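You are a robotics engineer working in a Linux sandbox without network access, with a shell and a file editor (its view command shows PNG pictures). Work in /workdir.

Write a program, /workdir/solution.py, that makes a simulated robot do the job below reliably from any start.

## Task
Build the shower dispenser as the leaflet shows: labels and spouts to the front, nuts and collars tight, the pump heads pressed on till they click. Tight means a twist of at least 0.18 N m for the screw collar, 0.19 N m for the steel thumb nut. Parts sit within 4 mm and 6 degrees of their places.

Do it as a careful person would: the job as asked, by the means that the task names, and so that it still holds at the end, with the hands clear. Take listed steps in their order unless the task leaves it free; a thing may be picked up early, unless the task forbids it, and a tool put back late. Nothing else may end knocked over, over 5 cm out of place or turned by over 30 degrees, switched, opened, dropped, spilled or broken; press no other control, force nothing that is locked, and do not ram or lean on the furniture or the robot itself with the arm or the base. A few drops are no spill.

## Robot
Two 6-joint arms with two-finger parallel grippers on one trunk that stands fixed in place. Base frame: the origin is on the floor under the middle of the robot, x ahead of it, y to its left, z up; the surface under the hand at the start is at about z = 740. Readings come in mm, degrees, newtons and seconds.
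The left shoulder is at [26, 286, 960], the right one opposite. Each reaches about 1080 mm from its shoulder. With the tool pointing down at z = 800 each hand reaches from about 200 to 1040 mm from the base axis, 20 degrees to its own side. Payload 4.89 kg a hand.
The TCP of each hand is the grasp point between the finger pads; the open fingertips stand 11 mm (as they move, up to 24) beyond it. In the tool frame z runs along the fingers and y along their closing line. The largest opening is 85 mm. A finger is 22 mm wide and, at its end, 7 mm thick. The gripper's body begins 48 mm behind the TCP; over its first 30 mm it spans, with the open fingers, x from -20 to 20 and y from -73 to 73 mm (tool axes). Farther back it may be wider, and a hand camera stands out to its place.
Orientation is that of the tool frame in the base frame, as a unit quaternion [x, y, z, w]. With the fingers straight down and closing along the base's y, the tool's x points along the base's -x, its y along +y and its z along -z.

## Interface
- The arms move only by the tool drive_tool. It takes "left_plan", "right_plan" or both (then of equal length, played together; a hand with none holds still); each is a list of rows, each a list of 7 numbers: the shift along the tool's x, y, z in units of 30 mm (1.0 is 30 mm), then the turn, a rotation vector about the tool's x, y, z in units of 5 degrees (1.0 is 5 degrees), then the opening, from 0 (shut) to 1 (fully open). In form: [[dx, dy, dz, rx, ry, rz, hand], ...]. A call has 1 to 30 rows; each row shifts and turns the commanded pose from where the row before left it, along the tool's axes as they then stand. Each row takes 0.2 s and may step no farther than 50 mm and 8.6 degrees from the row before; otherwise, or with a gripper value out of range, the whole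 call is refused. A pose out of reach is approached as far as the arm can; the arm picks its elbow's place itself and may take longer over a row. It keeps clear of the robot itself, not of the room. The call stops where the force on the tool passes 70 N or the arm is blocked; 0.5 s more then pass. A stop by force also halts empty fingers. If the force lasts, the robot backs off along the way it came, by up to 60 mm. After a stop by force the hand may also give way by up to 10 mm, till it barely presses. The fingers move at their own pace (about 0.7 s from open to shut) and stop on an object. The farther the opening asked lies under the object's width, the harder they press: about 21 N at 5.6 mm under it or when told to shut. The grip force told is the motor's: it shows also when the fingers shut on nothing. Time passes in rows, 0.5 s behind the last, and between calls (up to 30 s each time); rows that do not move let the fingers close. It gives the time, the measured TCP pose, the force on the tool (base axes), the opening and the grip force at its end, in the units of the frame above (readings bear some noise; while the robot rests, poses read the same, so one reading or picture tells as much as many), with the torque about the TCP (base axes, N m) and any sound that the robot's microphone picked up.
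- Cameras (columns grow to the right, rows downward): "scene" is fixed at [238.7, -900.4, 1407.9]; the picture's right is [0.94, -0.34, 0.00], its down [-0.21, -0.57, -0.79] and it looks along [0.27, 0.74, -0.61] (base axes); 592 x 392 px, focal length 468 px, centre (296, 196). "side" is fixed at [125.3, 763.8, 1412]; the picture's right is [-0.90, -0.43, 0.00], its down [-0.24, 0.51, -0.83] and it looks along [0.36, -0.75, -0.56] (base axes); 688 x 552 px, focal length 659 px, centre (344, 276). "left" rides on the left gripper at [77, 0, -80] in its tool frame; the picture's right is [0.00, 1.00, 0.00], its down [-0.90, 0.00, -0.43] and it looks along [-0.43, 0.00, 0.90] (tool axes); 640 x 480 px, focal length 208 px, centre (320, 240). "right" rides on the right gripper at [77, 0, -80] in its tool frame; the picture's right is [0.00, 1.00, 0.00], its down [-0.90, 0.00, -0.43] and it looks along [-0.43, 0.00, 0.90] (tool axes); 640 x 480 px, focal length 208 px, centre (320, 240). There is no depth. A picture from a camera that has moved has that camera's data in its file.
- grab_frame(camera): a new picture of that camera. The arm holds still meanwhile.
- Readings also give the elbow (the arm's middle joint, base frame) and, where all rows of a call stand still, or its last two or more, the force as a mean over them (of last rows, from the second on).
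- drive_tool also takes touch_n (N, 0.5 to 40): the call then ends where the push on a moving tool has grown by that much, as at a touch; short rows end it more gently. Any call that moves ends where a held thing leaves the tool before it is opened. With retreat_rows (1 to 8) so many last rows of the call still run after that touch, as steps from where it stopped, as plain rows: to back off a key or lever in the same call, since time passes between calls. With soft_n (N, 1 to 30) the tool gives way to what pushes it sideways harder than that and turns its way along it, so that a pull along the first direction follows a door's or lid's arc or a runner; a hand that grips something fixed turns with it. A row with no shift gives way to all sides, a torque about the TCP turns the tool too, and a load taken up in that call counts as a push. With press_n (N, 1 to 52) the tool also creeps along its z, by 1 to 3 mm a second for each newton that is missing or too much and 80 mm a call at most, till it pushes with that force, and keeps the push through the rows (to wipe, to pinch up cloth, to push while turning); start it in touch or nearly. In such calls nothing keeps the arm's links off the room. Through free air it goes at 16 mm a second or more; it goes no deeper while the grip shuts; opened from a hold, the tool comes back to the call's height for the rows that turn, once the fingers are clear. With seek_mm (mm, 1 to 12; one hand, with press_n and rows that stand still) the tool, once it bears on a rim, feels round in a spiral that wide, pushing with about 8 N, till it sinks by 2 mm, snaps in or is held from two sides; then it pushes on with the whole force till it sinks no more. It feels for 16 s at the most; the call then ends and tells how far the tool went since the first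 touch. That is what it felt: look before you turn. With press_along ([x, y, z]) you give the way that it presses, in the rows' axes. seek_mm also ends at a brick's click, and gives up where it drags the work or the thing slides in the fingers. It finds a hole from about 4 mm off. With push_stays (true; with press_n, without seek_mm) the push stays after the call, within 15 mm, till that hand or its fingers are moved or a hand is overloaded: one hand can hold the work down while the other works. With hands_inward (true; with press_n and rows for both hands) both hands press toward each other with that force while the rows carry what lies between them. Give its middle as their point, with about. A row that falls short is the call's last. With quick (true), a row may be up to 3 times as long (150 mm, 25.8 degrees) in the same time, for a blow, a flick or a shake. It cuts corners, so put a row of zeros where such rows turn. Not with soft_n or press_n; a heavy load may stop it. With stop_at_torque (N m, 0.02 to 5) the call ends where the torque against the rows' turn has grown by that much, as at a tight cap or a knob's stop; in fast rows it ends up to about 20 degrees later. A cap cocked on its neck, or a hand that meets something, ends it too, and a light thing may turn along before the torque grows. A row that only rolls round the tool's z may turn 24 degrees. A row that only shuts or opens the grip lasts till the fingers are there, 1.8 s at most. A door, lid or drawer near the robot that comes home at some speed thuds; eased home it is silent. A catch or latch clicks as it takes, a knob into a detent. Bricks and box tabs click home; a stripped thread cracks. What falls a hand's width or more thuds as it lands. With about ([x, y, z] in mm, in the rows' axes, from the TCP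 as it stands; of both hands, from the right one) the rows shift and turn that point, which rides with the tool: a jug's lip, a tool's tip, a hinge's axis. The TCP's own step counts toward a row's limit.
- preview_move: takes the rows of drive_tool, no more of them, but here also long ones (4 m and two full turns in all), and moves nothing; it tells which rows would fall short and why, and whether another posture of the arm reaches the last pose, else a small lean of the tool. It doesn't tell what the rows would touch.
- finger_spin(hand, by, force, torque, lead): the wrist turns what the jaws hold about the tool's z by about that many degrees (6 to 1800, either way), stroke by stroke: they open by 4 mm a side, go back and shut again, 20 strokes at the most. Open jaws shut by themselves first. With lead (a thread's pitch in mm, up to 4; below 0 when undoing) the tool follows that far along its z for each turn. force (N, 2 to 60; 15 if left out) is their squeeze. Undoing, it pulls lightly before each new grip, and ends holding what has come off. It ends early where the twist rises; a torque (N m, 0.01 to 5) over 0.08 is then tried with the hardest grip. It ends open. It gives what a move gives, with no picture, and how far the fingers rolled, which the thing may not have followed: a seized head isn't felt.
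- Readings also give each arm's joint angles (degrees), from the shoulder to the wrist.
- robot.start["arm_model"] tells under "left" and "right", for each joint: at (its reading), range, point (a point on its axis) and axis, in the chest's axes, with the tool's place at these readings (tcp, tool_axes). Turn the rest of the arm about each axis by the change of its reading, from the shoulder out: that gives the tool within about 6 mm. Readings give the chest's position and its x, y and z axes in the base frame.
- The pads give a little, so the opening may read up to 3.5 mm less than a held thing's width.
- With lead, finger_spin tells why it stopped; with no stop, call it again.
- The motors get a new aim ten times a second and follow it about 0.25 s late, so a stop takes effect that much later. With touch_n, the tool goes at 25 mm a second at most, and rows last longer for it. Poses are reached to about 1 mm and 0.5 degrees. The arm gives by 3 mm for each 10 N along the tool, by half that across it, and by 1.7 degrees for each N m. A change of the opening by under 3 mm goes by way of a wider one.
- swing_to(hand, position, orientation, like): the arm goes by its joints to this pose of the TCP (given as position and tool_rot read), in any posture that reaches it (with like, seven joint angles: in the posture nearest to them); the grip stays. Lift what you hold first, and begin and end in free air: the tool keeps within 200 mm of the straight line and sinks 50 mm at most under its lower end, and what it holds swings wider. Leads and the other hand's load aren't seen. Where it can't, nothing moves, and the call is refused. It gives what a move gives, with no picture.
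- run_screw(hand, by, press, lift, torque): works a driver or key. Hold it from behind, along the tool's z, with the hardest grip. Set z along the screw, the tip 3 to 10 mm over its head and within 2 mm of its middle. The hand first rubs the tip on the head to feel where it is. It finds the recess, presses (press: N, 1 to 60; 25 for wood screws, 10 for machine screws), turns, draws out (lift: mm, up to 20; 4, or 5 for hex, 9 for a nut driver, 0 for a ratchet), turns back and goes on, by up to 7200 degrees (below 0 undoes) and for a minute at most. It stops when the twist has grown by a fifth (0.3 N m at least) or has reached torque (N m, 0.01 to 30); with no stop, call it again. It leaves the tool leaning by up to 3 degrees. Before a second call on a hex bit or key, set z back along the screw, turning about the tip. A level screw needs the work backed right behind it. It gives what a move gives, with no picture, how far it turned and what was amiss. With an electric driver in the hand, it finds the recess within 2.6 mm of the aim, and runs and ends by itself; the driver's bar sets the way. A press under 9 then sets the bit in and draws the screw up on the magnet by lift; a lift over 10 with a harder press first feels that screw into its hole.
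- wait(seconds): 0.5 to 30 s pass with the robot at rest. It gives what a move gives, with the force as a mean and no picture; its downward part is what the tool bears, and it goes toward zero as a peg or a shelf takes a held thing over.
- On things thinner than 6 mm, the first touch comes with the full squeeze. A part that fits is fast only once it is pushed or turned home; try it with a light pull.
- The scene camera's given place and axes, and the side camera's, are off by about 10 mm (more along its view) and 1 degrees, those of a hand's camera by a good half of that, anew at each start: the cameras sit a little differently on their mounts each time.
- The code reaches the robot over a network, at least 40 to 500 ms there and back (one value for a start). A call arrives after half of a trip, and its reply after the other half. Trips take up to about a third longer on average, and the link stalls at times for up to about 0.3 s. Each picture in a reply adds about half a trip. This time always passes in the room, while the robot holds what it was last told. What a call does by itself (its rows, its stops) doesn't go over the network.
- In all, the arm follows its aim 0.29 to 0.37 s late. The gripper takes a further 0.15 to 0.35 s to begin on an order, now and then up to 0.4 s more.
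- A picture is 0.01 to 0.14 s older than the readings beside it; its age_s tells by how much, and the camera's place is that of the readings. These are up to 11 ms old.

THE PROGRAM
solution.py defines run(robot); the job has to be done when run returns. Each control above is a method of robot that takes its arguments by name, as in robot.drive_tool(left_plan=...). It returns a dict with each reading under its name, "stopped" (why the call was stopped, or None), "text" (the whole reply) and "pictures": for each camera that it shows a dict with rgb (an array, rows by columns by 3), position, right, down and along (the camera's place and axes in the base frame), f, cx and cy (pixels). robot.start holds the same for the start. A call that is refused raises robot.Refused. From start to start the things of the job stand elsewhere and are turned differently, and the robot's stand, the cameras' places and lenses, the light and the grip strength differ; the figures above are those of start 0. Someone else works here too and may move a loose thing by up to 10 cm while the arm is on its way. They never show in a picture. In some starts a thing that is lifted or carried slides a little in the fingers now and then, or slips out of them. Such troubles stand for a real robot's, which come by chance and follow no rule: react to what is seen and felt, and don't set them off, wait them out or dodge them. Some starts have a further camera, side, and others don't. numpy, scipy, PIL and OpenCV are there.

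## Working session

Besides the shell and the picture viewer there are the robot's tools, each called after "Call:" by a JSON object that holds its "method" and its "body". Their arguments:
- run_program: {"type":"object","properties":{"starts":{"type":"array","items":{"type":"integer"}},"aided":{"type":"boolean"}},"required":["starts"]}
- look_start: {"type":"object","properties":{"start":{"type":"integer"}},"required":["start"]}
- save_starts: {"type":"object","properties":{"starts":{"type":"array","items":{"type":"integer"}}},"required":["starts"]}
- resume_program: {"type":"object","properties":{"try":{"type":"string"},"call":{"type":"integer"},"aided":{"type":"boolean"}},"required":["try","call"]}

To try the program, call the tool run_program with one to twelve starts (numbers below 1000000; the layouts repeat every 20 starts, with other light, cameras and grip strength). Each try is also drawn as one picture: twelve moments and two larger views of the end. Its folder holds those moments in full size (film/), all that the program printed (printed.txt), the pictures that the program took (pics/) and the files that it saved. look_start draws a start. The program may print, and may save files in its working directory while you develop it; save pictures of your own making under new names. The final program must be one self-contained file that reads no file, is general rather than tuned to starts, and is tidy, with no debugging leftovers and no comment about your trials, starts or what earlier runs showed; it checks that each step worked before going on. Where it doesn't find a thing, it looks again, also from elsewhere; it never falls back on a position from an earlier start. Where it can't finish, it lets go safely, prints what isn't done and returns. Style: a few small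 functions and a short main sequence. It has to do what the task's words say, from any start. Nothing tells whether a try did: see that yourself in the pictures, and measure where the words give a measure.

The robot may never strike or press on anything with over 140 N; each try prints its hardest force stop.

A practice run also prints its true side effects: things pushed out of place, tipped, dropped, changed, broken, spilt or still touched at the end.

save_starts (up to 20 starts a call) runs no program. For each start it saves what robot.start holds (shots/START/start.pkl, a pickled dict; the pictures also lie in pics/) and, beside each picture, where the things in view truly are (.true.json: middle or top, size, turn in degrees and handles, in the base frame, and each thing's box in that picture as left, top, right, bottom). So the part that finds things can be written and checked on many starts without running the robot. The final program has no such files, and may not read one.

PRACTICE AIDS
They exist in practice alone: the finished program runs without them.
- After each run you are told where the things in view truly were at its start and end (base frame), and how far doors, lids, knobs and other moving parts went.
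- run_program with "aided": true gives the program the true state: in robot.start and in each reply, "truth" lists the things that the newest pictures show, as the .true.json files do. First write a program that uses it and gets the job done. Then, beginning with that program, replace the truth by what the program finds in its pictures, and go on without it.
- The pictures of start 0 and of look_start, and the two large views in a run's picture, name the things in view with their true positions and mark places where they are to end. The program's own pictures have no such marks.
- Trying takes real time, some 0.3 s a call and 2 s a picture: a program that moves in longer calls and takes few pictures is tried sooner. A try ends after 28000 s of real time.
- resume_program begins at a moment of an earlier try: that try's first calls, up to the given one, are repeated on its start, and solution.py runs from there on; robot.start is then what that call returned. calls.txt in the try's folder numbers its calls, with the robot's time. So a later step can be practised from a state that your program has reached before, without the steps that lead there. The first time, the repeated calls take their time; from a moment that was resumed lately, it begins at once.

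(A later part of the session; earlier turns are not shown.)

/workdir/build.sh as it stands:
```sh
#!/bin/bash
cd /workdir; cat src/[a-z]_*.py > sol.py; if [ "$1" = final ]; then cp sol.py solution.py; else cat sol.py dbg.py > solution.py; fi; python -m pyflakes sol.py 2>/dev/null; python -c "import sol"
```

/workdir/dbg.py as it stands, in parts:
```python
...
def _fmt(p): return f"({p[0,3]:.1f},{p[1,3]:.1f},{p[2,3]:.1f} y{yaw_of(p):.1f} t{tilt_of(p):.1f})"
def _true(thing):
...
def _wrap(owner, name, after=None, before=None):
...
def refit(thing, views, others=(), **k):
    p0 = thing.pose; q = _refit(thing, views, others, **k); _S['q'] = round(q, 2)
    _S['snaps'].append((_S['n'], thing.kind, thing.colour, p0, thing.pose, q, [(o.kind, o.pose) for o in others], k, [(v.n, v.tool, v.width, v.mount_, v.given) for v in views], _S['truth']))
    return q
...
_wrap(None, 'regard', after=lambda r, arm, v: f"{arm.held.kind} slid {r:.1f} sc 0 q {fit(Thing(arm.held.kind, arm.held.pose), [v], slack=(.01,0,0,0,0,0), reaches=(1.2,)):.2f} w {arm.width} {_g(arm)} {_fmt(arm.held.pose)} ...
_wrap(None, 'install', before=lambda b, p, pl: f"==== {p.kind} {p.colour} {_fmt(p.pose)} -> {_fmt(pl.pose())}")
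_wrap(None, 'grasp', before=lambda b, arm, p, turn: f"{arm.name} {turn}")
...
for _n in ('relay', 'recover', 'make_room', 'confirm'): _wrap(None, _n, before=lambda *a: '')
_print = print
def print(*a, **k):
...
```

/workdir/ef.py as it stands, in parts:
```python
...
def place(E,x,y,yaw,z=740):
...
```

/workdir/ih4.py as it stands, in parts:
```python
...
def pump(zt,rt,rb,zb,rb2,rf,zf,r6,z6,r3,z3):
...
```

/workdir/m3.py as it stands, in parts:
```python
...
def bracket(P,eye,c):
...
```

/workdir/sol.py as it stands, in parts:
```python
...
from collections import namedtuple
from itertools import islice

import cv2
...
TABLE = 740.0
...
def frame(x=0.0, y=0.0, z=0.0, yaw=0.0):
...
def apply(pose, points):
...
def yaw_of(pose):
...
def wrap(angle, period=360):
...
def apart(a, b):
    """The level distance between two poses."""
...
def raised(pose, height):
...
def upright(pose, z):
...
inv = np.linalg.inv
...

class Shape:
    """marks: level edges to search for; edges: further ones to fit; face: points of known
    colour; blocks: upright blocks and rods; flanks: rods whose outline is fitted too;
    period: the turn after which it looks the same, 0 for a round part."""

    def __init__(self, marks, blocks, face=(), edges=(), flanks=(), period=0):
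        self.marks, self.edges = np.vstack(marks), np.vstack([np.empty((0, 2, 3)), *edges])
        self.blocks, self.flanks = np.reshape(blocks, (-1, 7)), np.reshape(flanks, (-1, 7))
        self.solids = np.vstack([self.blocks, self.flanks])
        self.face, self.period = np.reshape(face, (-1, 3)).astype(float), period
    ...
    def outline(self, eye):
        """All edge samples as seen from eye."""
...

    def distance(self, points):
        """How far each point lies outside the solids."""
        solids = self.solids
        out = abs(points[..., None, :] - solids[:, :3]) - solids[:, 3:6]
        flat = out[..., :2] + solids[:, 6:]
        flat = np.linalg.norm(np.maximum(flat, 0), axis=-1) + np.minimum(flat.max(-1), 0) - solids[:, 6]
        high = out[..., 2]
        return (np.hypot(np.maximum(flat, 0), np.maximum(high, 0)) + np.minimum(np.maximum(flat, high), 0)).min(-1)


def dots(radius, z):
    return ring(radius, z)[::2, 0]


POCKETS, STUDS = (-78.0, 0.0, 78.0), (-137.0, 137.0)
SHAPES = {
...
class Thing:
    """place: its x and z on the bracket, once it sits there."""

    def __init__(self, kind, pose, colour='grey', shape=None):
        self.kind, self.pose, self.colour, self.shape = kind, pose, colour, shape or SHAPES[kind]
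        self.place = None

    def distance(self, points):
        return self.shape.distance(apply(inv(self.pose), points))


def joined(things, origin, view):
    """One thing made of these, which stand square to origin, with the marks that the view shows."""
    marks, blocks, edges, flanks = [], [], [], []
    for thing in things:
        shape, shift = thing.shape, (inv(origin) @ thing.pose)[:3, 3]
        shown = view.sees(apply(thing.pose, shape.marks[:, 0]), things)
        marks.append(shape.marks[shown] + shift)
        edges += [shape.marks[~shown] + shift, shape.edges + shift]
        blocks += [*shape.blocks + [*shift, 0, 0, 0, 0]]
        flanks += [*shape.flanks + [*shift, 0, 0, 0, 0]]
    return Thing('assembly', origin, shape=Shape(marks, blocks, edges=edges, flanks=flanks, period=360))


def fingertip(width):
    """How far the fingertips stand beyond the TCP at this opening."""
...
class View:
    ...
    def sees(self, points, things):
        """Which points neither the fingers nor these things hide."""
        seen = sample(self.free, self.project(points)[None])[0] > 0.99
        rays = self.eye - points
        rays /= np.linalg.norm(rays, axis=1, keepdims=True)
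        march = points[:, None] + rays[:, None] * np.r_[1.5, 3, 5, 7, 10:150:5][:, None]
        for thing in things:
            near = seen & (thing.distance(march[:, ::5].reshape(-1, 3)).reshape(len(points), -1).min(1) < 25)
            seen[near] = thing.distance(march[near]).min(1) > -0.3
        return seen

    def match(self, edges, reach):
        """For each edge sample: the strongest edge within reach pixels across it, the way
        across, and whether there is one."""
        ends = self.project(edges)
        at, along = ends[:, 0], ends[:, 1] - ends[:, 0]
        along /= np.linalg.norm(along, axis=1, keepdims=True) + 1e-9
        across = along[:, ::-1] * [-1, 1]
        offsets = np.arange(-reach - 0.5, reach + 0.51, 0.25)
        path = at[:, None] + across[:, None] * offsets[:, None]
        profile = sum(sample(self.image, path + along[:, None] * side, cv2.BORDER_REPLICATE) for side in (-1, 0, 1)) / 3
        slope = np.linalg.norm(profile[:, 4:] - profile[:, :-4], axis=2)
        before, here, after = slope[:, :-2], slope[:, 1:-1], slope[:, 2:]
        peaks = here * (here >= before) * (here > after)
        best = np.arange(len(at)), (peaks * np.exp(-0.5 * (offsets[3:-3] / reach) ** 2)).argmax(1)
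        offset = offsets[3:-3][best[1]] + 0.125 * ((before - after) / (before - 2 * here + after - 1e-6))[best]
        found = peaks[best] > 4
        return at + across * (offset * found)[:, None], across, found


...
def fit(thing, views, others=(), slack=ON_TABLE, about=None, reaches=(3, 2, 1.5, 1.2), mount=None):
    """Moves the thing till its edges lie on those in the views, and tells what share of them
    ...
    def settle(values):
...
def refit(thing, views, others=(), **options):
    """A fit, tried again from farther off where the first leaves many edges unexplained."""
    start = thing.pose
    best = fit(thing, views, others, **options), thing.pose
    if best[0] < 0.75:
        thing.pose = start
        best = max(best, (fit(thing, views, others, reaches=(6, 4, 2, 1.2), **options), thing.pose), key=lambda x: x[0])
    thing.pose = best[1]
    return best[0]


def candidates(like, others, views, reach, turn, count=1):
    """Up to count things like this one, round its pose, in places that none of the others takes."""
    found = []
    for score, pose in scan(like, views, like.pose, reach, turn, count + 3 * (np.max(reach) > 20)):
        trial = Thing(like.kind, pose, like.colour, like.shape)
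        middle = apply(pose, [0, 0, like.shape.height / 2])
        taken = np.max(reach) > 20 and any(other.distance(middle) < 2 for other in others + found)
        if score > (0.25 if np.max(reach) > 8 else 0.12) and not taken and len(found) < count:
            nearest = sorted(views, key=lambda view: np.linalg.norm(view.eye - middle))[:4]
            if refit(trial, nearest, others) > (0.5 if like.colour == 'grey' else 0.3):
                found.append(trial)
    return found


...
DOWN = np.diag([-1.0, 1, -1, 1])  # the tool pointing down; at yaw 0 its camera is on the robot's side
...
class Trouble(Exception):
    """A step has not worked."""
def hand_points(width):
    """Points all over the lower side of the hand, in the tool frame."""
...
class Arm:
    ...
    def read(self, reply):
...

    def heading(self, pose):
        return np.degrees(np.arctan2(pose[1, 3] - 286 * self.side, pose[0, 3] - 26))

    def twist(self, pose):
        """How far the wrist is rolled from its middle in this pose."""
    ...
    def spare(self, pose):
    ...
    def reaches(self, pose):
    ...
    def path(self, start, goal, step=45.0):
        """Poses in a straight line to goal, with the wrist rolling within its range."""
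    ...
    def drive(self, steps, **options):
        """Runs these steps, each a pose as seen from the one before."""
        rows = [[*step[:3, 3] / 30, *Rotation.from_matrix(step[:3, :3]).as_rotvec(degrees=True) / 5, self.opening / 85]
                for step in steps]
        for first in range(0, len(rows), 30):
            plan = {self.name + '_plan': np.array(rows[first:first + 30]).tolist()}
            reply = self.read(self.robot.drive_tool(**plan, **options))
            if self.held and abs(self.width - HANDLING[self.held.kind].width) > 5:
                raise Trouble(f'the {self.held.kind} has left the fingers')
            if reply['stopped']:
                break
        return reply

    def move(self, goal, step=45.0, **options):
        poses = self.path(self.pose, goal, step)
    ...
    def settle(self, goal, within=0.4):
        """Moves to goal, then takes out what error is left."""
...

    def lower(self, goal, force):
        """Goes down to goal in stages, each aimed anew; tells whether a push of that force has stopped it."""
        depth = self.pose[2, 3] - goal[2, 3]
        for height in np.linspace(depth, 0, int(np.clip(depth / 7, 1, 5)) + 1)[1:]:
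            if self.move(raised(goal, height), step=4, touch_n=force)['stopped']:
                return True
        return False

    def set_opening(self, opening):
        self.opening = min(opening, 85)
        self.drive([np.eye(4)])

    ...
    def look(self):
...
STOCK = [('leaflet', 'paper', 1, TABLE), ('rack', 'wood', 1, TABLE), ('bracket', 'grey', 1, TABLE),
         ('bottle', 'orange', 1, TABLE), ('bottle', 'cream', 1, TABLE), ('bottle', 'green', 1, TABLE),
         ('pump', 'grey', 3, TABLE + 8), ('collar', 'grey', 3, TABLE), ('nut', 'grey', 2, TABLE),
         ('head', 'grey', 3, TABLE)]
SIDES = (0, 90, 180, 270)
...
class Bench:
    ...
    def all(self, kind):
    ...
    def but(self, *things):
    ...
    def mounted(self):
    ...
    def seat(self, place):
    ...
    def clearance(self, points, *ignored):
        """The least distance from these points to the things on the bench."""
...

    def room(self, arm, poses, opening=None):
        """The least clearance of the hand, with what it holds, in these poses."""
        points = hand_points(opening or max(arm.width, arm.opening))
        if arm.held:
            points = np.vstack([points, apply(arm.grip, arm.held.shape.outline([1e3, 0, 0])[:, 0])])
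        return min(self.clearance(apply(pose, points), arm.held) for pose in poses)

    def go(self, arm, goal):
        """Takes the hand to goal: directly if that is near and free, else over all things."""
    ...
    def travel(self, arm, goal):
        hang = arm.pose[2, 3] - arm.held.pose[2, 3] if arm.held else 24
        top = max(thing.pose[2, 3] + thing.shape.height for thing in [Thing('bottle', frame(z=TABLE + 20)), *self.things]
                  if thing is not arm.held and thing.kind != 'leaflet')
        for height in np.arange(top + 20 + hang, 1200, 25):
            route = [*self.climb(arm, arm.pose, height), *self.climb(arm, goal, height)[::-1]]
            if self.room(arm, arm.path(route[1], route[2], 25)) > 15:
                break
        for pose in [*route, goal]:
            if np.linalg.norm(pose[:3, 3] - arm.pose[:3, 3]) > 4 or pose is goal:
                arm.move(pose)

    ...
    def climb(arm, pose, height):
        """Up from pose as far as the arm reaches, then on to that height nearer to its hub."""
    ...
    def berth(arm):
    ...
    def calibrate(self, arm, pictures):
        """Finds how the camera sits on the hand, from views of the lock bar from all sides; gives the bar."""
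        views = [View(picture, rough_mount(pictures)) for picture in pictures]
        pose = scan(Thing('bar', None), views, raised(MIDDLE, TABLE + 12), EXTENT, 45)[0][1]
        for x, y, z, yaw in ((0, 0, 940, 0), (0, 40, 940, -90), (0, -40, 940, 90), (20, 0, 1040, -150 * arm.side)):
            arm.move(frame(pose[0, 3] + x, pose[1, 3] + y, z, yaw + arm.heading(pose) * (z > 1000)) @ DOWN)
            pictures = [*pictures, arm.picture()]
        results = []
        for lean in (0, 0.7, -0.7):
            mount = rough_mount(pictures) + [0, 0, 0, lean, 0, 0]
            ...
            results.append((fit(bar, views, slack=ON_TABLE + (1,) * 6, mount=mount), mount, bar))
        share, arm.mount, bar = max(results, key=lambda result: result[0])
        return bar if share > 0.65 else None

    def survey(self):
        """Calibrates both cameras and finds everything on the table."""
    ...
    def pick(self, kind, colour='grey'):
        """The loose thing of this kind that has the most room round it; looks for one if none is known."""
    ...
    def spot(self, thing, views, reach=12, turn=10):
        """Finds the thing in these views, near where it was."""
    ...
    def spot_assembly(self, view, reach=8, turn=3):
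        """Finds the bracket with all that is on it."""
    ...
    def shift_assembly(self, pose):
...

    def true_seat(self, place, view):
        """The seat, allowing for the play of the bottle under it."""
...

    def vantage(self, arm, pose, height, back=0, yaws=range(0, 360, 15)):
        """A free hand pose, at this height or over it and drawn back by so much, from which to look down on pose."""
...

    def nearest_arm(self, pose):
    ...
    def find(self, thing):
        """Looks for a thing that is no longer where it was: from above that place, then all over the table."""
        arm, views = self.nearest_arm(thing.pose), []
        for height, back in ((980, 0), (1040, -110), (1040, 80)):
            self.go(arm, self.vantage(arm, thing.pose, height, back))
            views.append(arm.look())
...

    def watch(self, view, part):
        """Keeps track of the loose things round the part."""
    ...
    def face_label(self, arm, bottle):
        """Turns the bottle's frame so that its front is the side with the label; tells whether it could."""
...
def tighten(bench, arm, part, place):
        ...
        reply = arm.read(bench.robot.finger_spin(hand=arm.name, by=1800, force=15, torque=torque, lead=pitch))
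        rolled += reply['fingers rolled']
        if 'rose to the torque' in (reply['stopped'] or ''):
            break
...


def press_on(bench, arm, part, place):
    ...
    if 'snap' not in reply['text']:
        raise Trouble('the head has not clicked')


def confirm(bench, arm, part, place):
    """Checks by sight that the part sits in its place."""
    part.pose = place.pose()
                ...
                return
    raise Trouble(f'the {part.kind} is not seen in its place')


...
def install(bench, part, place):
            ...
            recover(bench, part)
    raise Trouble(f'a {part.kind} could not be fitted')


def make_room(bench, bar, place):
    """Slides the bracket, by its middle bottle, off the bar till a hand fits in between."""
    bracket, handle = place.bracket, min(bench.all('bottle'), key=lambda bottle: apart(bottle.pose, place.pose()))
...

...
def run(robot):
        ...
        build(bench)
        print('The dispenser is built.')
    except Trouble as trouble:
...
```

```bash
cd /workdir && python - <<'E'
import re
p='src/a_shapes.py';s=open(p).read()
a=s.index('    def distance(self, points):');b=s.index('def dots(')
s=s[:a]+'''    def distance(self, points):
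        return gap(points[..., None, :], self.solids).min(-1)

    def hides(self, points, eye):
        """Which points lie behind a solid, as seen from eye."""
        rays = (eye - points) / np.linalg.norm(eye - points, axis=1, keepdims=True) + 1e-9
        middle, half = self.solids[:, None, :3], self.solids[:, None, 3:6]
        walls = (np.stack([middle - half, middle + half]) - points) / rays
        enter, leave = np.maximum(walls.min(0).max(-1), 1.5), walls.max(0).min(-1)
        solid, point = crossed = np.nonzero(enter < leave)
        probes = points[point] + rays[point] * np.linspace(enter[crossed], leave[crossed], 7)[..., None]
        return np.isin(np.arange(len(points)), point[gap(probes, self.solids[solid]).min(0) < -0.3])


'''+s[b:]
s=s.replace('''class Shape:
''','''def gap(points, solids):
    """How far the points lie outside these blocks and rods."""
    out = abs(points - solids[..., :3]) - solids[..., 3:6]
    flat, high = out[..., :2] + solids[..., 6:], out[..., 2]
    flat = np.linalg.norm(np.maximum(flat, 0), axis=-1) + np.minimum(flat.max(-1), 0) - solids[..., 6]
    return np.hypot(np.maximum(flat, 0), np.maximum(high, 0)) + np.minimum(np.maximum(flat, high), 0)


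class Shape:
''')
open(p,'w').write(s)
p='src/b_vision.py';s=open(p).read()
a=s.index('        rays = self.eye - points');b=s.index('    def match(')
s=s[:a]+'''        for thing in things:
            local = inv(thing.pose)
            seen &= ~thing.shape.hides(apply(local, points), apply(local, self.eye))
        return seen

'''+s[b:]
open(p,'w').write(s)
E
export OMP_NUM_THREADS=1 OPENBLAS_NUM_THREADS=1; cat src/[a-z]_*.py > sol.py; (python /tmp/t1.py runs/022_start11 > /tmp/o1 2>&1 & python /tmp/t1.py runs/022_start6 > /tmp/o2 2>&1; wait); cat /tmp/o1 /tmp/o2 | cut -c1-70
```

```text
11 75 1 106 sc 0.78 q 0.85 [-0.   0.3] -0.2 0.3s 
11 93 2 162 sc 0.76 q 0.79 [ 0.3 -0.4] -0.2 0.4s seat [-0.1 -0.5] -> [
11 113 2 167 sc 0.77 q 0.75 [0. 0.] -0.1 0.3s 
11 126 3 220 sc 0.75 q 0.71 [ 0.2 -0. ] -0.3 0.5s seat [0. 1.] -> [-0.
11 152 3 231 sc 0.78 q 0.70 [0.1 0.1] -0.1 0.4s 
11 164 4 275 sc 0.71 q 0.62 [-0.1  0.8] -0.4 0.5s seat [-0.1  0.3] -> 
11 181 4 292 sc 0.64 q 0.63 [0.3 0.3] -0.1 0.4s 
11 197 5 365 sc 0.70 q 0.61 [-0.6 -0.7] -0.2 0.6s seat [0.6 0.1] -> [-
11 217 5 354 sc 0.74 q 0.64 [-0.2 -0.5] -0.3 0.6s 
11 281 6 400 sc 0.74 q 0.65 [-0.3 -0.2] -0.2 0.7s 
11 322 7 460 sc 0.65 q 0.75 [-0.1 -0.2] -0.0 0.6s seat [-0.  -0.9] -> 
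11 341 8 483 sc 0.67 q 0.66 [ 0.2 -0.1] -0.3 0.7s seat [-0.4 -0.6] -> 
11 343 8 475 sc 0.68 q 0.66 [ 0.5 -0.3] -0.2 0.7s seat [-0.1 -0.3] -> 
11 359 7 460 sc 0.66 q 0.73 [-0.3  0.2] -0.1 0.7s seat [0.1 0.1] -> [-
11 373 8 482 sc 0.67 q 0.66 [-0.6 -0.3] -0.2 0.8s seat [ 0.6 -0.3] -> 
11 390 8 488 sc 0.63 q 0.67 [-0.1  0.4] 0.2 0.7s seat [-0.5  0.8] -> [
11 409 9 431 sc 0.63 q 0.58 [-0.4 -0.8] -0.2 0.9s seat [0.7 0.4] -> [1
11 424 9 512 sc 0.59 q 0.64 [-0.1 -0.3] -0.1 0.8s seat [-0.  -0.9] -> 
11 442 10 529 sc 0.57 q 0.60 [ 0.1 -0.5] -0.1 0.9s seat [ 0.2 -0.7] ->
11 476 10 531 sc 0.61 q 0.60 [-0.4 -0.1] -0.2 0.9s seat [0.1 0.3] -> [
11 525 11 503 sc 0.63 q 0.61 [0.2 0.1] -0.3 0.9s seat [-0.6 -0.5] -> [
11 577 12 469 sc 0.60 q 0.64 [-0.5  0.3] -0.0 1.0s seat [-0.2 -0.1] ->
11 622 13 416 sc 0.61 q 0.72 [0.1 0.4] 0.0 1.0s seat [-0.4 -0.1] -> [ 
11 656 14 426 sc 0.61 q 0.66 [-0.1  0.2] -0.1 1.0s seat [-0.5  0.1] ->
11 658 14 438 sc 0.63 q 0.67 [-0.2  0.7] 0.1 0.8s 
11 660 14 424 sc 0.58 q 0.69 [-0.3  0.2] -0.1 1.0s seat [-0.5 -0. ] ->
11 662 14 432 sc 0.63 q 0.69 [-0.4  0.1] -0.1 0.9s 
11 664 14 424 sc 0.60 q 0.65 [-0.4  0.3] -0.1 0.9s seat [-0.7 -0.2] ->
11 676 14 432 sc 0.60 q 0.66 [0.1 0.4] -0.1 0.9s seat [-0.7  0.4] -> [
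11 678 14 438 sc 0.63 q 0.66 [-0.2  0.2] -0.1 0.8s 
11 680 14 425 sc 0.58 q 0.67 [-0.6  0.4] -0.0 1.2s seat [-0.7 -0.4] ->
11 690 14 432 sc 0.61 q 0.65 [-0.1  0.4] 0.0 1.0s seat [-0.5  0.1] -> 
11 692 14 433 sc 0.59 q 0.65 [-0.2  0.4] 0.0 0.9s 
11 694 14 429 sc 0.59 q 0.67 [-0.3  0.4] 0.0 1.0s seat [-0.6 -0. ] -> 
11 725 15 441 sc 0.60 q 0.62 [-0.3  0.7] -0.1 0.9s seat [-0.5  0.1] ->
11 727 15 452 sc 0.60 q 0.63 [-0.6  0.8] 0.0 0.8s 
11 729 15 439 sc 0.55 q 0.66 [-0.4  0.5] -0.0 0.9s seat [-0.3  0. ] ->
t6 66 1 106 sc 0.77 q 0.89 [-0.4  0. ] -0.3 0.3s 
t6 84 2 168 sc 0.74 q 0.69 [-0.  -0.1] -0.4 0.5s seat [0.4 0. ] -> [ 0
t6 105 2 168 sc 0.77 q 0.75 [-0.5  0.3] -0.4 0.4s 
t6 125 3 207 sc 0.74 q 0.65 [-0.5 -0.1] -0.3 0.5s seat [ 0.1 -0.6] -> 
t6 146 3 232 sc 0.81 q 0.67 [-0.3 -0. ] -0.4 0.4s 
t6 174 4 275 sc 0.72 q 0.67 [-0.8  0.4] 0.1 0.5s seat [-0.5  0. ] -> [
t6 196 4 291 sc 0.63 q 0.62 [-1.   0.3] -0.3 0.4s 
t6 212 5 296 sc 0.71 q 0.60 [-1.1 -0.2] -0.4 0.6s seat [ 0.1 -1.2] -> 
t6 230 5 409 sc 0.71 q 0.65 [0.2 0.1] -0.4 0.5s 
t6 276 6 434 sc 0.68 q 0.62 [-1.3  0.3] -0.6 0.7s 
t6 317 7 458 sc 0.66 q 0.65 [-1.3  0.5] -0.5 0.7s seat [ 0.2 -0.5] -> 
t6 328 8 468 sc 0.68 q 0.54 [-1.1  0.1] -0.5 0.8s seat [ 0.5 -0.3] -> 
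t6 349 8 482 sc 0.66 q 0.62 [-1.1 -0.3] -0.6 0.8s seat [ 0.2 -0.2] -> 
t6 365 9 477 sc 0.64 q 0.53 [-1.  -0.2] -0.6 0.8s seat [ 0.2 -0.1] -> 
t6 389 9 518 sc 0.60 q 0.60 [-1.  -0.2] -0.6 0.8s seat [ 0.2 -0. ] -> 
t6 409 10 526 sc 0.59 q 0.49 [-0.  -0.3] -0.5 1.0s seat [0.5 0. ] -> [
t6 432 10 536 sc 0.62 q 0.46 [-0.9 -0.1] -0.4 0.9s seat [ 0.7 -0.1] ->
t6 470 11 310 sc 0.66 q 0.50 [ 0.2 -0.1] -0.3 0.8s seat [0.6 0.2] -> [
t6 534 12 456 sc 0.50 q 0.57 [ 0.2 -0.3] -0.4 0.9s seat [0.3 1.1] -> [
t6 536 12 488 sc 0.67 q 0.52 [-0.2  0.3] -0.6 0.9s 
t6 538 12 423 sc 0.53 q 0.55 [-0.7  0.1] -0.4 1.1s seat [-0.6 -0.9] ->
t6 540 12 488 sc 0.68 q 0.55 [-0.3  0.6] -0.5 0.9s 
t6 542 12 419 sc 0.58 q 0.59 [-0.  -0.1] -0.4 1.0s seat [-0.3 -0.3] ->
t6 594 13 413 sc 0.60 q 0.61 [-0.5 -0.2] -0.5 1.0s seat [-0.  -0.8] ->
t6 609 13 413 sc 0.62 q 0.63 [-0.7 -0.1] -0.5 1.0s seat [-0.1  0. ] ->
```

```bash
cd /workdir && cat > src/e_handling.py <<'E'


# ---------------------------------------------------------------- handling one part

ANY = tuple(range(0, 360, 15))
# tips: the fingertips' height over the part's foot; width: as gripped; wide, loose: the openings to take it and
# to let it go; turns: the hand's yaws on it; spins: the yaws that it may have in its place; stops: heights over
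# its place at which to take aim; proud: how far over its place it rests before it is screwed or pressed home
Handling = namedtuple('Handling', 'tips width wide loose turns spins stops proud')
HANDLING = {
    'bottle': Handling(64, 50, 72, 60, SIDES, (0,), (24,), 0),
    'bar': Handling(1.5, 40, 54, 50, (0, 180), (0, 180), (32,), 0),
    'nut': Handling(2.5, 24, 44, 36, ANY, ANY, (21,), 6),
    'pump': Handling(97, 12, 34, 30, ANY, ANY, (97, 42), 0),
    'collar': Handling(3, 33, 52, 44, ANY, ANY, (48, 20), 6),
    'head': Handling(3, 24, 44, 36, ANY[4:9] + ANY[16:21], (0,), (14,), 5),
}
# hold: the hand's pose in the part's frame; spin: the part's turn at its goal
Route = namedtuple('Route', 'arm hold spin')


def from_above(kind, turn):
    how = HANDLING[kind]
    return frame(z=how.tips + fingertip(how.width), yaw=turn) @ DOWN


def rate(bench, arm, part, hand, opening):
    """How well the arm can hold the part with its hand there: its clearance, less a little for awkwardness."""
    if not arm.reaches(raised(hand, HANDLING[part.kind].stops[0] + 10)):
        return -np.inf
    room = bench.clearance(apply(hand, hand_points(opening)), part)
    return min(room, 12) - abs(arm.twist(hand)) / 200 - max(0, 1 - arm.spare(hand) / 100)


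def plan(bench, part, start, goal, spins=None):
    """The best route for taking the part from start to goal, or None."""
    how, best = HANDLING[part.kind], (2, None)
    for arm in bench.arms:
        holds = [from_above(part.kind, turn) for turn in how.turns]
        takes = [(rate(bench, arm, part, start @ hold, how.wide), hold) for hold in holds]
        for take, hold in sorted(takes, key=itemgetter(0))[-2 if part.shape.period == 0 else 0:]:
            for spin in (frame(yaw=yaw) for yaw in spins or how.spins if take > 2):
                put = rate(bench, arm, part, goal @ spin @ hold, how.loose)
                best = max(best, (0.8 * min(take, put) + 0.1 * (take + put), Route(arm, hold, spin)), key=itemgetter(0))
    return best[1]


def free_spots(bench, part):
    """Poses for the part on bare table, those midway between the arms first."""
    first = bench.all('rest')[0].pose[0, 3] - 60
    poses = [frame(x, y, TABLE, yaw_of(part.pose)) for x in np.arange(first, 750, 30) for y in range(-420, 421, 30)]
    poses.sort(key=lambda pose: -min(arm.spare(pose) for arm in bench.arms))
    return (pose for pose in poses if bench.clearance(apply(pose, dots(part.shape.radius, 10)), part) > 40)


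def inspect(bench, arm, part):
    """Goes over the part and finds it precisely."""
    for _ in range(2):
        bench.go(arm, bench.vantage(arm, part.pose, max(930, part.pose[2, 3] + part.shape.height + 90)))
        view = arm.look()
        if bench.spot(part, [view]):
            return bench.watch(view, part)
        if not bench.spot(part, [view], 120, 180):
            break
    raise Trouble(f'the {part.kind} is not where it was')


def regard(arm, view):
    """Measures how the held part sits in the fingers; tells how far it has slid sideways. One view can't tell a
    small part's slide toward the camera from one along the fingers, so only long parts are fitted freely."""
    part, before, trials = arm.held, arm.held.pose, []
    for z in (0, 3, -3, 7, 12, 18):
        part.pose = arm.pose @ frame(z=z) @ arm.grip
        turn = 10 * (part.kind in ('bottle', 'bar'))
        trials.append((fit(part, [view], slack=(0, 0, 4, 0, 0, turn), about=arm.pose) - 0.05 * bool(z), part.pose))
    share, part.pose = max([(0.35, before), *trials], key=itemgetter(0))
    pose = part.pose
    if part.kind not in ('bottle', 'bar', 'pump') or refit(part, [view], slack=(4, 0.5, 4, 0, 2, turn), about=arm.pose) < share + 0.1:
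        part.pose = pose
    arm.grip = inv(arm.pose) @ part.pose
    ends = part.shape.outline(np.zeros(3))[:, 0]
    return np.linalg.norm((apply(part.pose, ends) - apply(before, ends))[:, :2], axis=1).max()


def grasp(bench, arm, part, hold):
    how = HANDLING[part.kind]
    over = part.shape.height - how.tips + 12
    arm.opening = how.wide
    bench.go(arm, part.pose @ hold @ frame(z=-over - 25))
    if not bench.spot(part, [arm.look()], turn=25):
        raise Trouble(f'the {part.kind} has moved')
    hand = part.pose @ hold
    arm.settle(hand @ frame(z=-over), 1)
    if arm.approach(hand @ frame(z=-1), 8, hand[:3, 2]) and (inv(hand) @ arm.pose)[2, 3] < -3.5:
        raise Trouble('the fingers have met something')
    arm.settle(hand)
    arm.set_opening(0)
    if abs(arm.width - how.width) > 4:
        raise Trouble(f'the fingers have missed the {part.kind}')
    view = arm.look()
    part.pose = arm.pose @ frame(0, -(inv(arm.pose) @ part.pose)[1, 3]) @ inv(arm.pose) @ part.pose
    refit(part, [view], slack=(1.2, 0.5, 0, 0, 0, 3 * (part.kind in ('bottle', 'bar'))), about=arm.pose)
    arm.held, arm.grip = part, inv(arm.pose) @ part.pose


def take(bench, arm, part, hold):
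    grasp(bench, arm, part, hold)
    part.origin = part.pose
    if arm.move(raised(arm.pose, 10), step=5, touch_n=20)['stopped']:
        arm.held = None
        raise Trouble(f'the {part.kind} is held fast')
    arm.move(raised(arm.pose, HANDLING[part.kind].stops[0]), step=12)


def let_go(arm, part):
    """Opens the fingers and lifts them clear of the part."""
    how = HANDLING[part.kind]
    arm.held = None
    arm.set_opening(how.loose)
    arm.move(raised(arm.pose, part.shape.height - how.tips + 25), step=15)


def offer(bench, arm, goal):
    """Brings the held part down onto goal; tells how far over it the part has come to rest."""
    part, how = arm.held, HANDLING[arm.held.kind]

    def aim(height):
        return raised(goal, height) @ inv(arm.grip)

    def height():
        return part.pose[2, 3] - goal[2, 3]

    bench.go(arm, aim(how.stops[0] + 25))
    regard(arm, arm.look())
    for stop, following in zip(how.stops, (*how.stops[1:], -2)):
        for _ in range(4):
            arm.settle(aim(stop))
            if regard(arm, arm.look()) < 0.6:
                break
        arm.approach(aim(following), 5)
        if height() > max(following, how.proud) + 2.5:
            arm.drive([np.eye(4)] * 3, press_n=6, seek_mm=3, press_along=(-arm.pose[2, :3]).tolist())
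            arm.approach(raised(arm.pose, min(-0.5, following - height())), 5)
        if height() > max(following, how.proud) + 2.5:
            break
    return height()


def set_down(bench, arm, goal):
    part = arm.held
    offer(bench, arm, goal)
    let_go(arm, part)
    part.pose = goal


def locate_assembly(bench, arm):
    """Finds the bracket with all that is on it, looking square across it."""
    for back in (80, 30, 110):
        pose = bench.bracket.pose
        bench.go(arm, bench.vantage(arm, pose, 950, back, yaw_of(pose) + np.array([90, -90])))
        view = arm.look()
        if bench.spot_assembly(view):
            return
        bench.spot_assembly(view, 120, 60)
    raise Trouble('the bracket does not show clearly')


def sight(bench, route, place):
    """Takes a small part near its place and finds the assembly from there; tells whether it could."""
    arm = route.arm
    hand = raised(bench.seat(place) @ route.spin @ route.hold, HANDLING[arm.held.kind].stops[0] + 55)
    bench.go(arm, bench.vantage(arm, hand, hand[2, 3], 15, [yaw_of(hand)]))
    return bench.spot_assembly(arm.look())


def insert(bench, route, place):
    """Puts the held part in its place, as far as it goes by itself, and keeps hold of it."""
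    arm, part, how = route.arm, route.arm.held, HANDLING[route.arm.held.kind]
    for attempt in range(3):
        if attempt or part.kind not in ('bottle', 'bar') and not sight(bench, route, place):
            locate_assembly(bench, arm)
        height = offer(bench, arm, bench.seat(place) @ route.spin)
        if height < how.proud + 2.5:
            return
        arm.move(raised(arm.pose, how.stops[0] + 15 - height), step=10)
    raise Trouble(f'the {part.kind} does not go into its place')


def relay(bench, part, place):
    """Puts the part where a hand can take it on from: on the table, a pump in a free bottle."""
    if part.kind == 'pump':
        stops = [(bench.seat((x, place[1])), (x, place[1])) for x in POCKETS]
        stops = [stop for stop in stops if all(apart(stop[0], pump.pose) > 20 for pump in bench.all('pump'))]
    else:
        stops = ((pose, None) for pose in free_spots(bench, part) if apart(pose, part.pose) > 50)
    for pose, neck in islice(stops, 30):
        route = plan(bench, part, part.pose, pose, SIDES if part.shape.period else ANY)
        if route and plan(bench, part, pose @ route.spin, bench.seat(place)):
            take(bench, route.arm, part, route.hold)
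            if not neck:
                return set_down(bench, route.arm, pose @ route.spin)
            insert(bench, route, neck)
            let_go(route.arm, part)
            part.pose = bench.seat(neck)
            return
    raise Trouble(f'no hand can get at the {part.kind}')


def bring(bench, part, place):
    """Takes the part to its place, by way of another spot if need be; gives the arm that holds it."""
    for _ in range(3):
        route = plan(bench, part, part.pose, bench.seat(place))
        arm = route.arm if route else bench.nearest_arm(part.pose)
        arm.opening = 85.0 if part.kind in ('bottle', 'bar') else HANDLING[part.kind].wide + 10
        if part.kind in ('bottle', 'bar'):
            locate_assembly(bench, arm)
        inspect(bench, arm, part)
        if part.kind != 'bottle' or bench.face_label(arm, part):
            if route := plan(bench, part, part.pose, bench.seat(place)):
                take(bench, route.arm, part, route.hold)
                insert(bench, route, place)
                return route.arm
        relay(bench, part, place)
    raise Trouble(f'no hand can bring the {part.kind} to its place')
E
cat > src/f_job.py <<'E'


# ---------------------------------------------------------------- the job

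PITCHES = {'nut': 1, 'collar': 3}
TIGHT = 0.3


def tighten(bench, arm, part, seat):
    """Screws the part home, with the hand centred on the thread; takes it off again if it does not run true."""
    how, pitch = HANDLING[part.kind], PITCHES[part.kind]
    axis = frame(*(seat + part.pose)[:2, 3] / 2, seat[2, 3] + how.proud)
    arm.held = None
    arm.set_opening(how.loose)
    arm.settle(axis @ from_above(part.kind, yaw_of(arm.pose)), 0.3)
    travel, tight = 0, False
    for _ in range(6):
        if not tight and travel < how.proud + 3:
            reply = arm.spin(by=min(1800, (how.proud + 3.5 - travel) * 360 / pitch), torque=TIGHT, lead=pitch)
            travel += reply['fingers rolled'] * pitch / 360
            tight = 'rose to the torque' in (reply['stopped'] or '')
    if tight and travel > how.proud - 1.5:
        return let_go(arm, part)
    for _ in range(4):
        arm.spin(by=-1800, torque=2 * TIGHT, lead=-pitch)
        if abs(arm.width - how.width) < 4:
            arm.held, arm.grip, arm.opening = part, inv(from_above(part.kind, 0)), 0
            break
    raise Trouble(f'the {part.kind} has not run home on its thread')


def press_on(bench, arm, part, seat):
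    """Takes hold of the head anew where it rests on its stem, turns its spout to the front and presses it till it clicks."""
    how, turn = HANDLING[part.kind], yaw_of(inv(arm.grip))
    part.pose, arm.clicked = raised(seat, how.proud), False
    let_go(arm, part)
    grasp(bench, arm, part, from_above(part.kind, turn))
    arm.settle(frame(*part.pose[:3, 3], yaw_of(seat)) @ inv(arm.grip))
    arm.approach(raised(arm.pose, -how.proud - 8), 19)
    let_go(arm, part)
    if not arm.clicked:
        arm.set_opening(0)
        arm.approach(raised(arm.pose, -45), 30)
        arm.move(raised(arm.pose, 35), step=15)
    if not arm.clicked:
        raise Trouble('the head has not clicked')


def leave(bench, arm, part, seat):
    let_go(arm, part)


def confirm(bench, arm, part):
    """Checks by sight that the part sits in its place."""
    for back in (0, 60, -40):
        bench.go(arm, bench.vantage(arm, part.pose, part.pose[2, 3] + part.shape.height + 70, back))
        view = arm.look()
        seen = bench.spot_assembly(view) and candidates(part, bench.but(part), [view], 6, 10)
        if seen and apart(seen[0].pose, part.pose) < 3.5:
            if not part.shape.period or abs(wrap(yaw_of(seen[0].pose) - yaw_of(part.pose))) < 5:
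                return True
    return False


def recover(bench, part):
    """Frees the hands after a step that failed; a part that is still held goes back where it came from."""
    part.place = None
    for arm in bench.arms:
        with suppress(Trouble):
            if arm.held:
                set_down(bench, arm, part.origin)
        with suppress(Trouble):
            if arm.held:
                arm.approach(raised(arm.pose, TABLE - arm.pose[2, 3]), 5)
        arm.held = None
        with suppress(Trouble):
            if arm.pose[2, 3] < 950:
                arm.set_opening(max(arm.width, HANDLING[part.kind].loose))
                arm.move(bench.climb(arm, arm.pose, 950)[0], step=15)


def install(bench, part, place):
    finish = {'nut': tighten, 'collar': tighten, 'head': press_on}.get(part.kind, leave)
    for attempt in range(8):
        try:
            if attempt:
                bench.find(part)
            arm = bring(bench, part, place)
            finish(bench, arm, part, bench.seat(place))
            part.place, part.pose = place, bench.seat(place)
            if confirm(bench, arm, part):
                return
            if finish is not leave:
                return print(f'A {part.kind} is fast, but does not show clearly in its place.')
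            raise Trouble(f'the {part.kind} is not seen in its place')
        except Trouble as trouble:
            print(f'Trouble: {trouble}.')
            recover(bench, part)
    raise Trouble(f'a {part.kind} could not be fitted')


def make_room(bench, bar, place):
    """Slides the bracket, by its middle bottle, off the bar till a hand fits in between."""
    start, handle = bench.bracket.pose, bench.all('bottle')[1]
    away = np.sign(apply(inv(bar.pose), start[:3, 3])[1]) * bar.pose[:3, 1]
    for distance in range(0, 43, 3):
        bench.shift_assembly(frame(*away * distance) @ start)
        route = plan(bench, bar, bar.pose, bench.seat(place))
        bench.shift_assembly(start)
        if route:
            break
    if distance and route and (route := plan(bench, handle, handle.pose, handle.pose)):
        try:
            grasp(bench, route.arm, handle, route.hold)
            route.arm.move(frame(*away * (distance + 4)) @ route.arm.pose, step=3, touch_n=25)
            route.arm.move(frame(*-away) @ route.arm.pose)
        finally:
            let_go(route.arm, handle)
        bench.shift_assembly(frame(*away * (distance + 2)) @ start)


def build(bench):
    bench.survey()
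    _, rack, bench.bracket, *bottles = (bench.pick(kind, colour) for kind, colour, *_ in STOCK[:6])
    bench.bracket.place = (0, 0)
    for bottle, x in zip(bottles, POCKETS):
        install(bench, bottle, (x, 8))
    make_room(bench, bench.pick('bar'), (0, 93))
    install(bench, bench.pick('bar'), (0, 93))
    for x in STUDS:
        install(bench, bench.pick('nut'), (x, 101))
    for kind, z in (('pump', 29), ('collar', 108), ('head', 141)):
        for x in sorted(POCKETS, key=lambda x: -apart(bench.seat((x, z)), rack.pose)):
            install(bench, bench.pick(kind), (x, z))


def run(robot):
    bench = Bench(robot)
    try:
        build(bench)
        print('The dispenser is built.')
    except Trouble as trouble:
        fitted = ', '.join(thing.kind for thing in bench.mounted()[1:]) or 'nothing'
        print(f'The dispenser is not finished: {trouble}. Fitted so far: {fitted}.')
    for arm in bench.arms:
        with suppress(Trouble):
            bench.travel(arm, bench.berth(arm))
E
python - <<'E'
p='/workdir/src/a_shapes.py';s=open(p).read()
s=s.replace("from itertools import islice\n","from contextlib import suppress\nfrom itertools import islice\nfrom operator import itemgetter\n")
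open(p,'w').write(s)
p='/workdir/src/b_vision.py';s=open(p).read()
s=s.replace('''    """place: its x and z on the bracket, once it sits there."""
''','''    """place: its x and z on the bracket, once it sits there; origin: where it was last picked up."""
''').replace("        self.place = None\n","        self.place, self.origin = None, pose\n")
s=s.replace("key=lambda x: x[0])","key=itemgetter(0))")
s=s.replace("> (0.5 if like.colour == 'grey' else 0.3):","> {'assembly': 0.35, 'bottle': 0.3, 'leaflet': 0.3, 'rack': 0.3}.get(like.kind, 0.5):")
open(p,'w').write(s)
p='/workdir/src/c_arm.py';s=open(p).read()
a=s.index('    def lower(');b=s.index('    def set_opening')
s=s[:a]+'''    def approach(self, goal, force, way=(0, 0, -1)):
        """Goes that way to goal in stages, each aimed anew; tells whether a push of that force has stopped it."""
        depth = (goal - self.pose)[:3, 3] @ way
        for left in np.linspace(depth, 0, int(np.clip(depth / 7, 1, 5)) + 1)[1:]:
            if self.move(frame(*np.multiply(way, -left)) @ goal, step=4, touch_n=force)['stopped']:
                return True
        return False

    def spin(self, **options):
        return self.read(self.robot.finger_spin(hand=self.name, force=15, **options))

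'''+s[b:]
s=s.replace('''            reply = self.read(self.robot.drive_tool(**plan, **options))
            if self.held and abs(self.width - HANDLING[self.held.kind].width) > 5:
                raise Trouble(f'the {self.held.kind} has left the fingers')
''','''            try:
                reply = self.read(self.robot.drive_tool(**plan, **options))
            except self.robot.Refused as refusal:
                raise Trouble(f'a move was refused: {refusal}') from None
            if self.held and abs(self.width - HANDLING[self.held.kind].width) > 5:
                part, self.held = self.held, None
                raise Trouble(f'the {part.kind} has left the fingers')
''')
s=s.replace('''    def heading(self, pose):''','''    def bulk(self):
        """Points all over the hand and what it holds, in the tool frame."""
        points = hand_points(max(self.width, self.opening))
        return np.vstack([points, apply(self.grip, self.held.shape.outline([1e3, 0, 0])[:, 0])]) if self.held else points

    def heading(self, pose):''')
open(p,'w').write(s)
p='/workdir/src/d_bench.py';s=open(p).read()
a=s.index('    def room(');b=s.index('    def go(')
s=s[:a]+'''    def room(self, arm, poses):
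        """The least clearance of the hand, with what it holds, in these poses."""
        points = arm.bulk()
        return min(self.clearance(apply(pose, points), arm.held) for pose in poses)

'''+s[b:]
a=s.index('        hang = arm.pose[2, 3]');b=s.index('        for pose in [*route, goal]:')
s=s[:a]+'''        """Up, across and down; a part is carried no higher than it has to be."""
        hang = max(pose[2, 3] - apply(pose, arm.bulk())[:, 2].min() for pose in (arm.pose, goal))
        for height in np.arange(TABLE + (45 if arm.held else 150) + hang, 1200, 20):
            route = [*self.climb(arm, arm.pose, height), *self.climb(arm, goal, height)[::-1]]
            if self.room(arm, arm.path(route[1], route[2], 15)) > 18:
                break
'''+s[b:]
a=s.index('    def true_seat(');b=s.index('    def vantage(')
s=s[:a]+s[b:]
s=s.replace("key=lambda result: result[0])","key=itemgetter(0))")
s=s.replace("        arm, views = self.nearest_arm(thing.pose), []\n","        arm, views = self.nearest_arm(thing.pose), []\n        thing.pose, arm.opening = upright(thing.pose, thing.origin[2, 3]), 85\n")
open(p,'w').write(s)
p='/workdir/dbg.py';s=open(p).read()
a=s.index("_wrap(None, 'install'");b=s.index('_print = print')
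s=s[:a]+'''_wrap(Bench, 'spot_assembly', after=lambda r, b, v, reach=8, *a: f"r{reach} {r} sc {_S['sc']} q {_S['q']} {_fmt(b.bracket.pose)}{_true(b.bracket)}")
_wrap(None, 'install', before=lambda b, p, pl: f"==== {p.kind} {p.colour} {_fmt(p.pose)} -> {pl} {_fmt(b.seat(pl))}")
_wrap(None, 'grasp', before=lambda b, arm, p, hold: f"{arm.name} {_fmt(hold)}")
_wrap(None, 'offer', after=lambda r, b, arm, goal: f"{arm.held.kind} rests {r:.1f} off {apart(arm.held.pose, goal):.1f}")
_wrap(None, 'confirm', after=lambda r, b, arm, p: f"{p.kind} {r} sc {_S['sc']} q {_S['q']}{_true(p)} yaw {yaw_of(p.pose):.1f}")
for _n in ('relay', 'recover', 'make_room'): _wrap(None, _n, before=lambda *a: '')
'''+s[b:]
s=s.replace("[(o.kind, o.pose) for o in others]","[(o.kind, o.pose, o.colour, o.place) for o in others]")
open(p,'w').write(s)
E
./build.sh; grep -n "bottle'" sol.py | head -40
```

```text
162:    'bottle': Shape(
413:            if refit(trial, nearest, others) > {'assembly': 0.35, 'bottle': 0.3, 'leaflet': 0.3, 'rack': 0.3}.get(like.kind, 0.5):
579:         ('bottle', 'orange', 1, TABLE), ('bottle', 'cream', 1, TABLE), ('bottle', 'green', 1, TABLE),
767:        """Turns the bottle's frame so that its front is the side with the label; tells whether it could."""
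796:    'bottle': Handling(64, 50, 72, 60, SIDES, (0,), (24,), 0),
859:        turn = 10 * (part.kind in ('bottle', 'bar'))
863:    if part.kind not in ('bottle', 'bar', 'pump') or refit(part, [view], slack=(4, 0.5, 4, 0, 2, turn), about=arm.pose) < share + 0.1:
887:    refit(part, [view], slack=(1.2, 0.5, 0, 0, 0, 3 * (part.kind in ('bottle', 'bar'))), about=arm.pose)
965:        if attempt or part.kind not in ('bottle', 'bar') and not sight(bench, route, place):
999:        arm.opening = 85.0 if part.kind in ('bottle', 'bar') else HANDLING[part.kind].wide + 10
1000:        if part.kind in ('bottle', 'bar'):
1003:        if part.kind != 'bottle' or bench.face_label(arm, part):
1113:    start, handle = bench.bracket.pose, bench.all('bottle')[1]
```

```bash
cd /workdir && python - <<'E'
p='/workdir/src/e_handling.py';s=open(p).read()
s=s.replace("if take > 2):","if take > 0.5):")
s=s.replace("    part.origin = part.pose\n","    part.origin, arm.clicked = part.pose, False\n")
s=s.replace('''        relay(bench, part, place)
    raise''','''        (make_room if part.kind == 'bar' else relay)(bench, part, place)
    raise''')
p2='/workdir/src/f_job.py';f=open(p2).read()
a=f.index('def make_room');b=f.index('def build')
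mr=f[a:b];f=f[:a]+f[b:]
mr=mr.replace('''    if distance and route and (route := plan(bench, handle, handle.pose, handle.pose)):
        try:
            grasp(bench, route.arm, handle, route.hold)
            route.arm.move(frame(*away * (distance + 4)) @ route.arm.pose, step=3, touch_n=25)
            route.arm.move(frame(*-away) @ route.arm.pose)
        finally:
            let_go(route.arm, handle)
        bench.shift_assembly(frame(*away * (distance + 2)) @ start)
''','''    route = route and plan(bench, handle, handle.pose, handle.pose)
    if not route:
        raise Trouble('no hand can get at the bar')
    try:
        grasp(bench, route.arm, handle, route.hold)
        route.arm.move(frame(*away * (distance + 4)) @ route.arm.pose, step=3, touch_n=25)
        route.arm.move(frame(*-away) @ route.arm.pose)
    finally:
        let_go(route.arm, handle)
    bench.shift_assembly(frame(*away * (distance + 2)) @ start)
''')
s=s.replace("def bring(",mr+"def bring(")
open(p,'w').write(s)
f=f.replace("    make_room(bench, bench.pick('bar'), (0, 93))\n","")
f=f.replace('''    part.pose, arm.clicked = raised(seat, how.proud), False
    let_go(arm, part)
    grasp(bench, arm, part, from_above(part.kind, turn))
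    arm.settle(frame(*part.pose[:3, 3], yaw_of(seat)) @ inv(arm.grip))
    arm.approach(raised(arm.pose, -how.proud - 8), 19)
    let_go(arm, part)
''','''    let_go(arm, part)
    if not arm.clicked:
        part.pose = raised(seat, how.proud)
        grasp(bench, arm, part, from_above(part.kind, turn))
        arm.settle(frame(*part.pose[:3, 3], yaw_of(seat)) @ inv(arm.grip))
        arm.approach(raised(arm.pose, -how.proud - 8), 19)
        let_go(arm, part)
''')
f=f.replace("for thing in bench.mounted()[1:])","for thing in bench.mounted() if thing is not bench.bracket)")
f=f.replace('''    for back in (0, 60, -40):
''','''    arm.opening = 85
    for back in (0, 60, -40):
''')
open(p2,'w').write(f)
E
./build.sh
```

```text
(no output)
```

Call:
{"method": "run_program", "body": {"starts": [100,101,102,103,104,105,106,107,108,109,110,112], "aided": true}}

```text
start 100: the simulator could not run this start; take another

start 101: the simulator could not run this start; take another

start 102: the simulator could not run this start; take another

start 103: the simulator could not run this start; take another

start 104: the simulator could not run this start; take another

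start 105: the program ran to its end; ended at 1270 s after 782 calls; force stops 0; side effects: none; picture: runs/023_start105/film.png
truly, at the start (base frame, mm): dispenser bracket middle [631.0, 147.0, 799.0], turned 90.0 degrees; orange shampoo bottle middle [753.0, 522.0, 796.0], turned -159.0 degrees; pump middle [699.0, -140.0, 809.0], turned -90.0 degrees; cream conditioner bottle middle [737.0, 181.0, 796.0], turned 177.0 degrees; pump middle [699.0, -200.0, 809.0], turned -90.0 degrees; green body wash bottle middle [938.0, 285.0, 796.0], turned -1.0 degrees; pump middle [699.0, -260.0, 809.0], turned -90.0 degrees; lock bar middle [564.0, 100.0, 756.0], turned -90.0 degrees; screw collar middle [552.0, -114.0, 749.0], turned -3.0 degrees; pump head middle [628.0, 349.0, 750.0], turned -96.0 degrees; screw collar middle [633.0, -58.0, 749.0], turned -112.0 degrees; pump head middle [526.0, 295.0, 750.0], turned -58.0 degrees; screw collar middle [552.0, -326.0, 749.0], turned 78.0 degrees; pump head middle [671.0, 488.0, 750.0], turned -112.0 degrees; steel thumb nut middle [743.0, 348.0, 747.0], turned -33.0 degrees; steel thumb nut middle [681.0, 426.0, 747.0], turned -117.0 degrees
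truly, at the end (base frame, mm): dispenser bracket middle [665.0, 148.0, 799.0], turned 87.0 degrees; orange shampoo bottle middle [662.0, 71.0, 804.0], turned 87.0 degrees; pump middle [699.0, -140.0, 809.0], turned -90.0 degrees; cream conditioner bottle middle [668.0, 148.0, 804.0], turned 87.0 degrees; pump middle [699.0, -200.0, 809.0], turned -90.0 degrees; green body wash bottle middle [670.0, 224.0, 804.0], turned 87.0 degrees; pump middle [699.0, -260.0, 809.0], turned -90.0 degrees; lock bar middle [564.0, 100.0, 756.0], turned -90.0 degrees; screw collar middle [552.0, -114.0, 749.0], turned -3.0 degrees; pump head middle [628.0, 349.0, 750.0], turned -96.0 degrees; screw collar middle [633.0, -58.0, 749.0], turned -112.0 degrees; pump head middle [526.0, 295.0, 750.0], turned -58.0 degrees; screw collar middle [552.0, -326.0, 749.0], turned 78.0 degrees; pump head middle [671.0, 488.0, 750.0], turned -112.0 degrees; steel thumb nut middle [743.0, 348.0, 747.0], turned -33.0 degrees; steel thumb nut middle [681.0, 426.0, 747.0], turned -117.0 degrees
Trouble: no hand can bring the bar to its place.
Trouble: no hand can bring the bar to its place.
Trouble: no hand can bring the bar to its place.
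Trouble: no hand can bring the bar to its place.
Trouble: no hand can bring the bar to its place.
Trouble: no hand can bring the bar to its place.
Trouble: no hand can bring the bar to its place.
Trouble: no hand can bring the bar to its place.
The dispenser is not finished: a bar could not be fitted. Fitted so far: bottle, bottle, bottle.

start 106: the simulator could not run this start; take another

start 107: the simulator could not run this start; take another

start 108: the simulator could not run this start; take another

start 109: the program ran to its end; ended at 1353 s after 861 calls; force stops 0; side effects: none; picture: runs/023_start109/film.png
truly, at the start (base frame, mm): dispenser bracket middle [608.0, -40.0, 799.0], turned -87.0 degrees; orange shampoo bottle middle [614.0, 201.0, 796.0], turned 0.0 degrees; pump middle [649.0, -240.0, 809.0], turned -90.0 degrees; cream conditioner bottle middle [732.0, 125.0, 796.0], turned -64.0 degrees; pump middle [649.0, -300.0, 809.0], turned -90.0 degrees; green body wash bottle middle [527.0, 486.0, 796.0], turned -166.0 degrees; pump middle [649.0, -360.0, 809.0], turned -90.0 degrees; lock bar middle [514.0, 0.0, 756.0], turned -90.0 degrees; screw collar middle [449.0, -127.0, 749.0], turned -86.0 degrees; pump head middle [499.0, 199.0, 750.0], turned -109.0 degrees; screw collar middle [551.0, -281.0, 749.0], turned -52.0 degrees; pump head middle [512.0, 257.0, 750.0], turned -66.0 degrees; screw collar middle [481.0, -352.0, 749.0], turned -130.0 degrees; pump head middle [621.0, 431.0, 750.0], turned 116.0 degrees; steel thumb nut middle [651.0, 291.0, 747.0], turned 48.0 degrees; steel thumb nut middle [711.0, 229.0, 747.0], turned -111.0 degrees
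truly, at the end (base frame, mm): dispenser bracket middle [612.0, -40.0, 799.0], turned -87.0 degrees; orange shampoo bottle middle [606.0, 36.0, 804.0], turned -87.0 degrees; pump middle [649.0, -240.0, 809.0], turned -90.0 degrees; cream conditioner bottle middle [610.0, -41.0, 804.0], turned -87.0 degrees; pump middle [649.0, -300.0, 809.0], turned -90.0 degrees; green body wash bottle middle [613.0, -119.0, 804.0], turned -87.0 degrees; pump middle [649.0, -360.0, 809.0], turned -90.0 degrees; lock bar middle [514.0, 0.0, 756.0], turned -90.0 degrees; screw collar middle [449.0, -127.0, 749.0], turned -86.0 degrees; pump head middle [499.0, 199.0, 750.0], turned -109.0 degrees; screw collar middle [551.0, -281.0, 749.0], turned -52.0 degrees; pump head middle [512.0, 257.0, 750.0], turned -66.0 degrees; screw collar middle [481.0, -352.0, 749.0], turned -130.0 degrees; pump head middle [621.0, 431.0, 750.0], turned 116.0 degrees; steel thumb nut middle [651.0, 291.0, 747.0], turned 48.0 degrees; steel thumb nut middle [711.0, 229.0, 747.0], turned -111.0 degrees
Trouble: no hand can bring the bar to its place.
Trouble: no hand can bring the bar to its place.
Trouble: no hand can bring the bar to its place.
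Trouble: no hand can bring the bar to its place.
Trouble: no hand can bring the bar to its place.
Trouble: no hand can bring the bar to its place.
Trouble: no hand can bring the bar to its place.
Trouble: no hand can bring the bar to its place.
The dispenser is not finished: a bar could not be fitted. Fitted so far: bottle, bottle, bottle.

start 110: the simulator could not run this start; take another

start 112: the simulator could not run this start; take another
```

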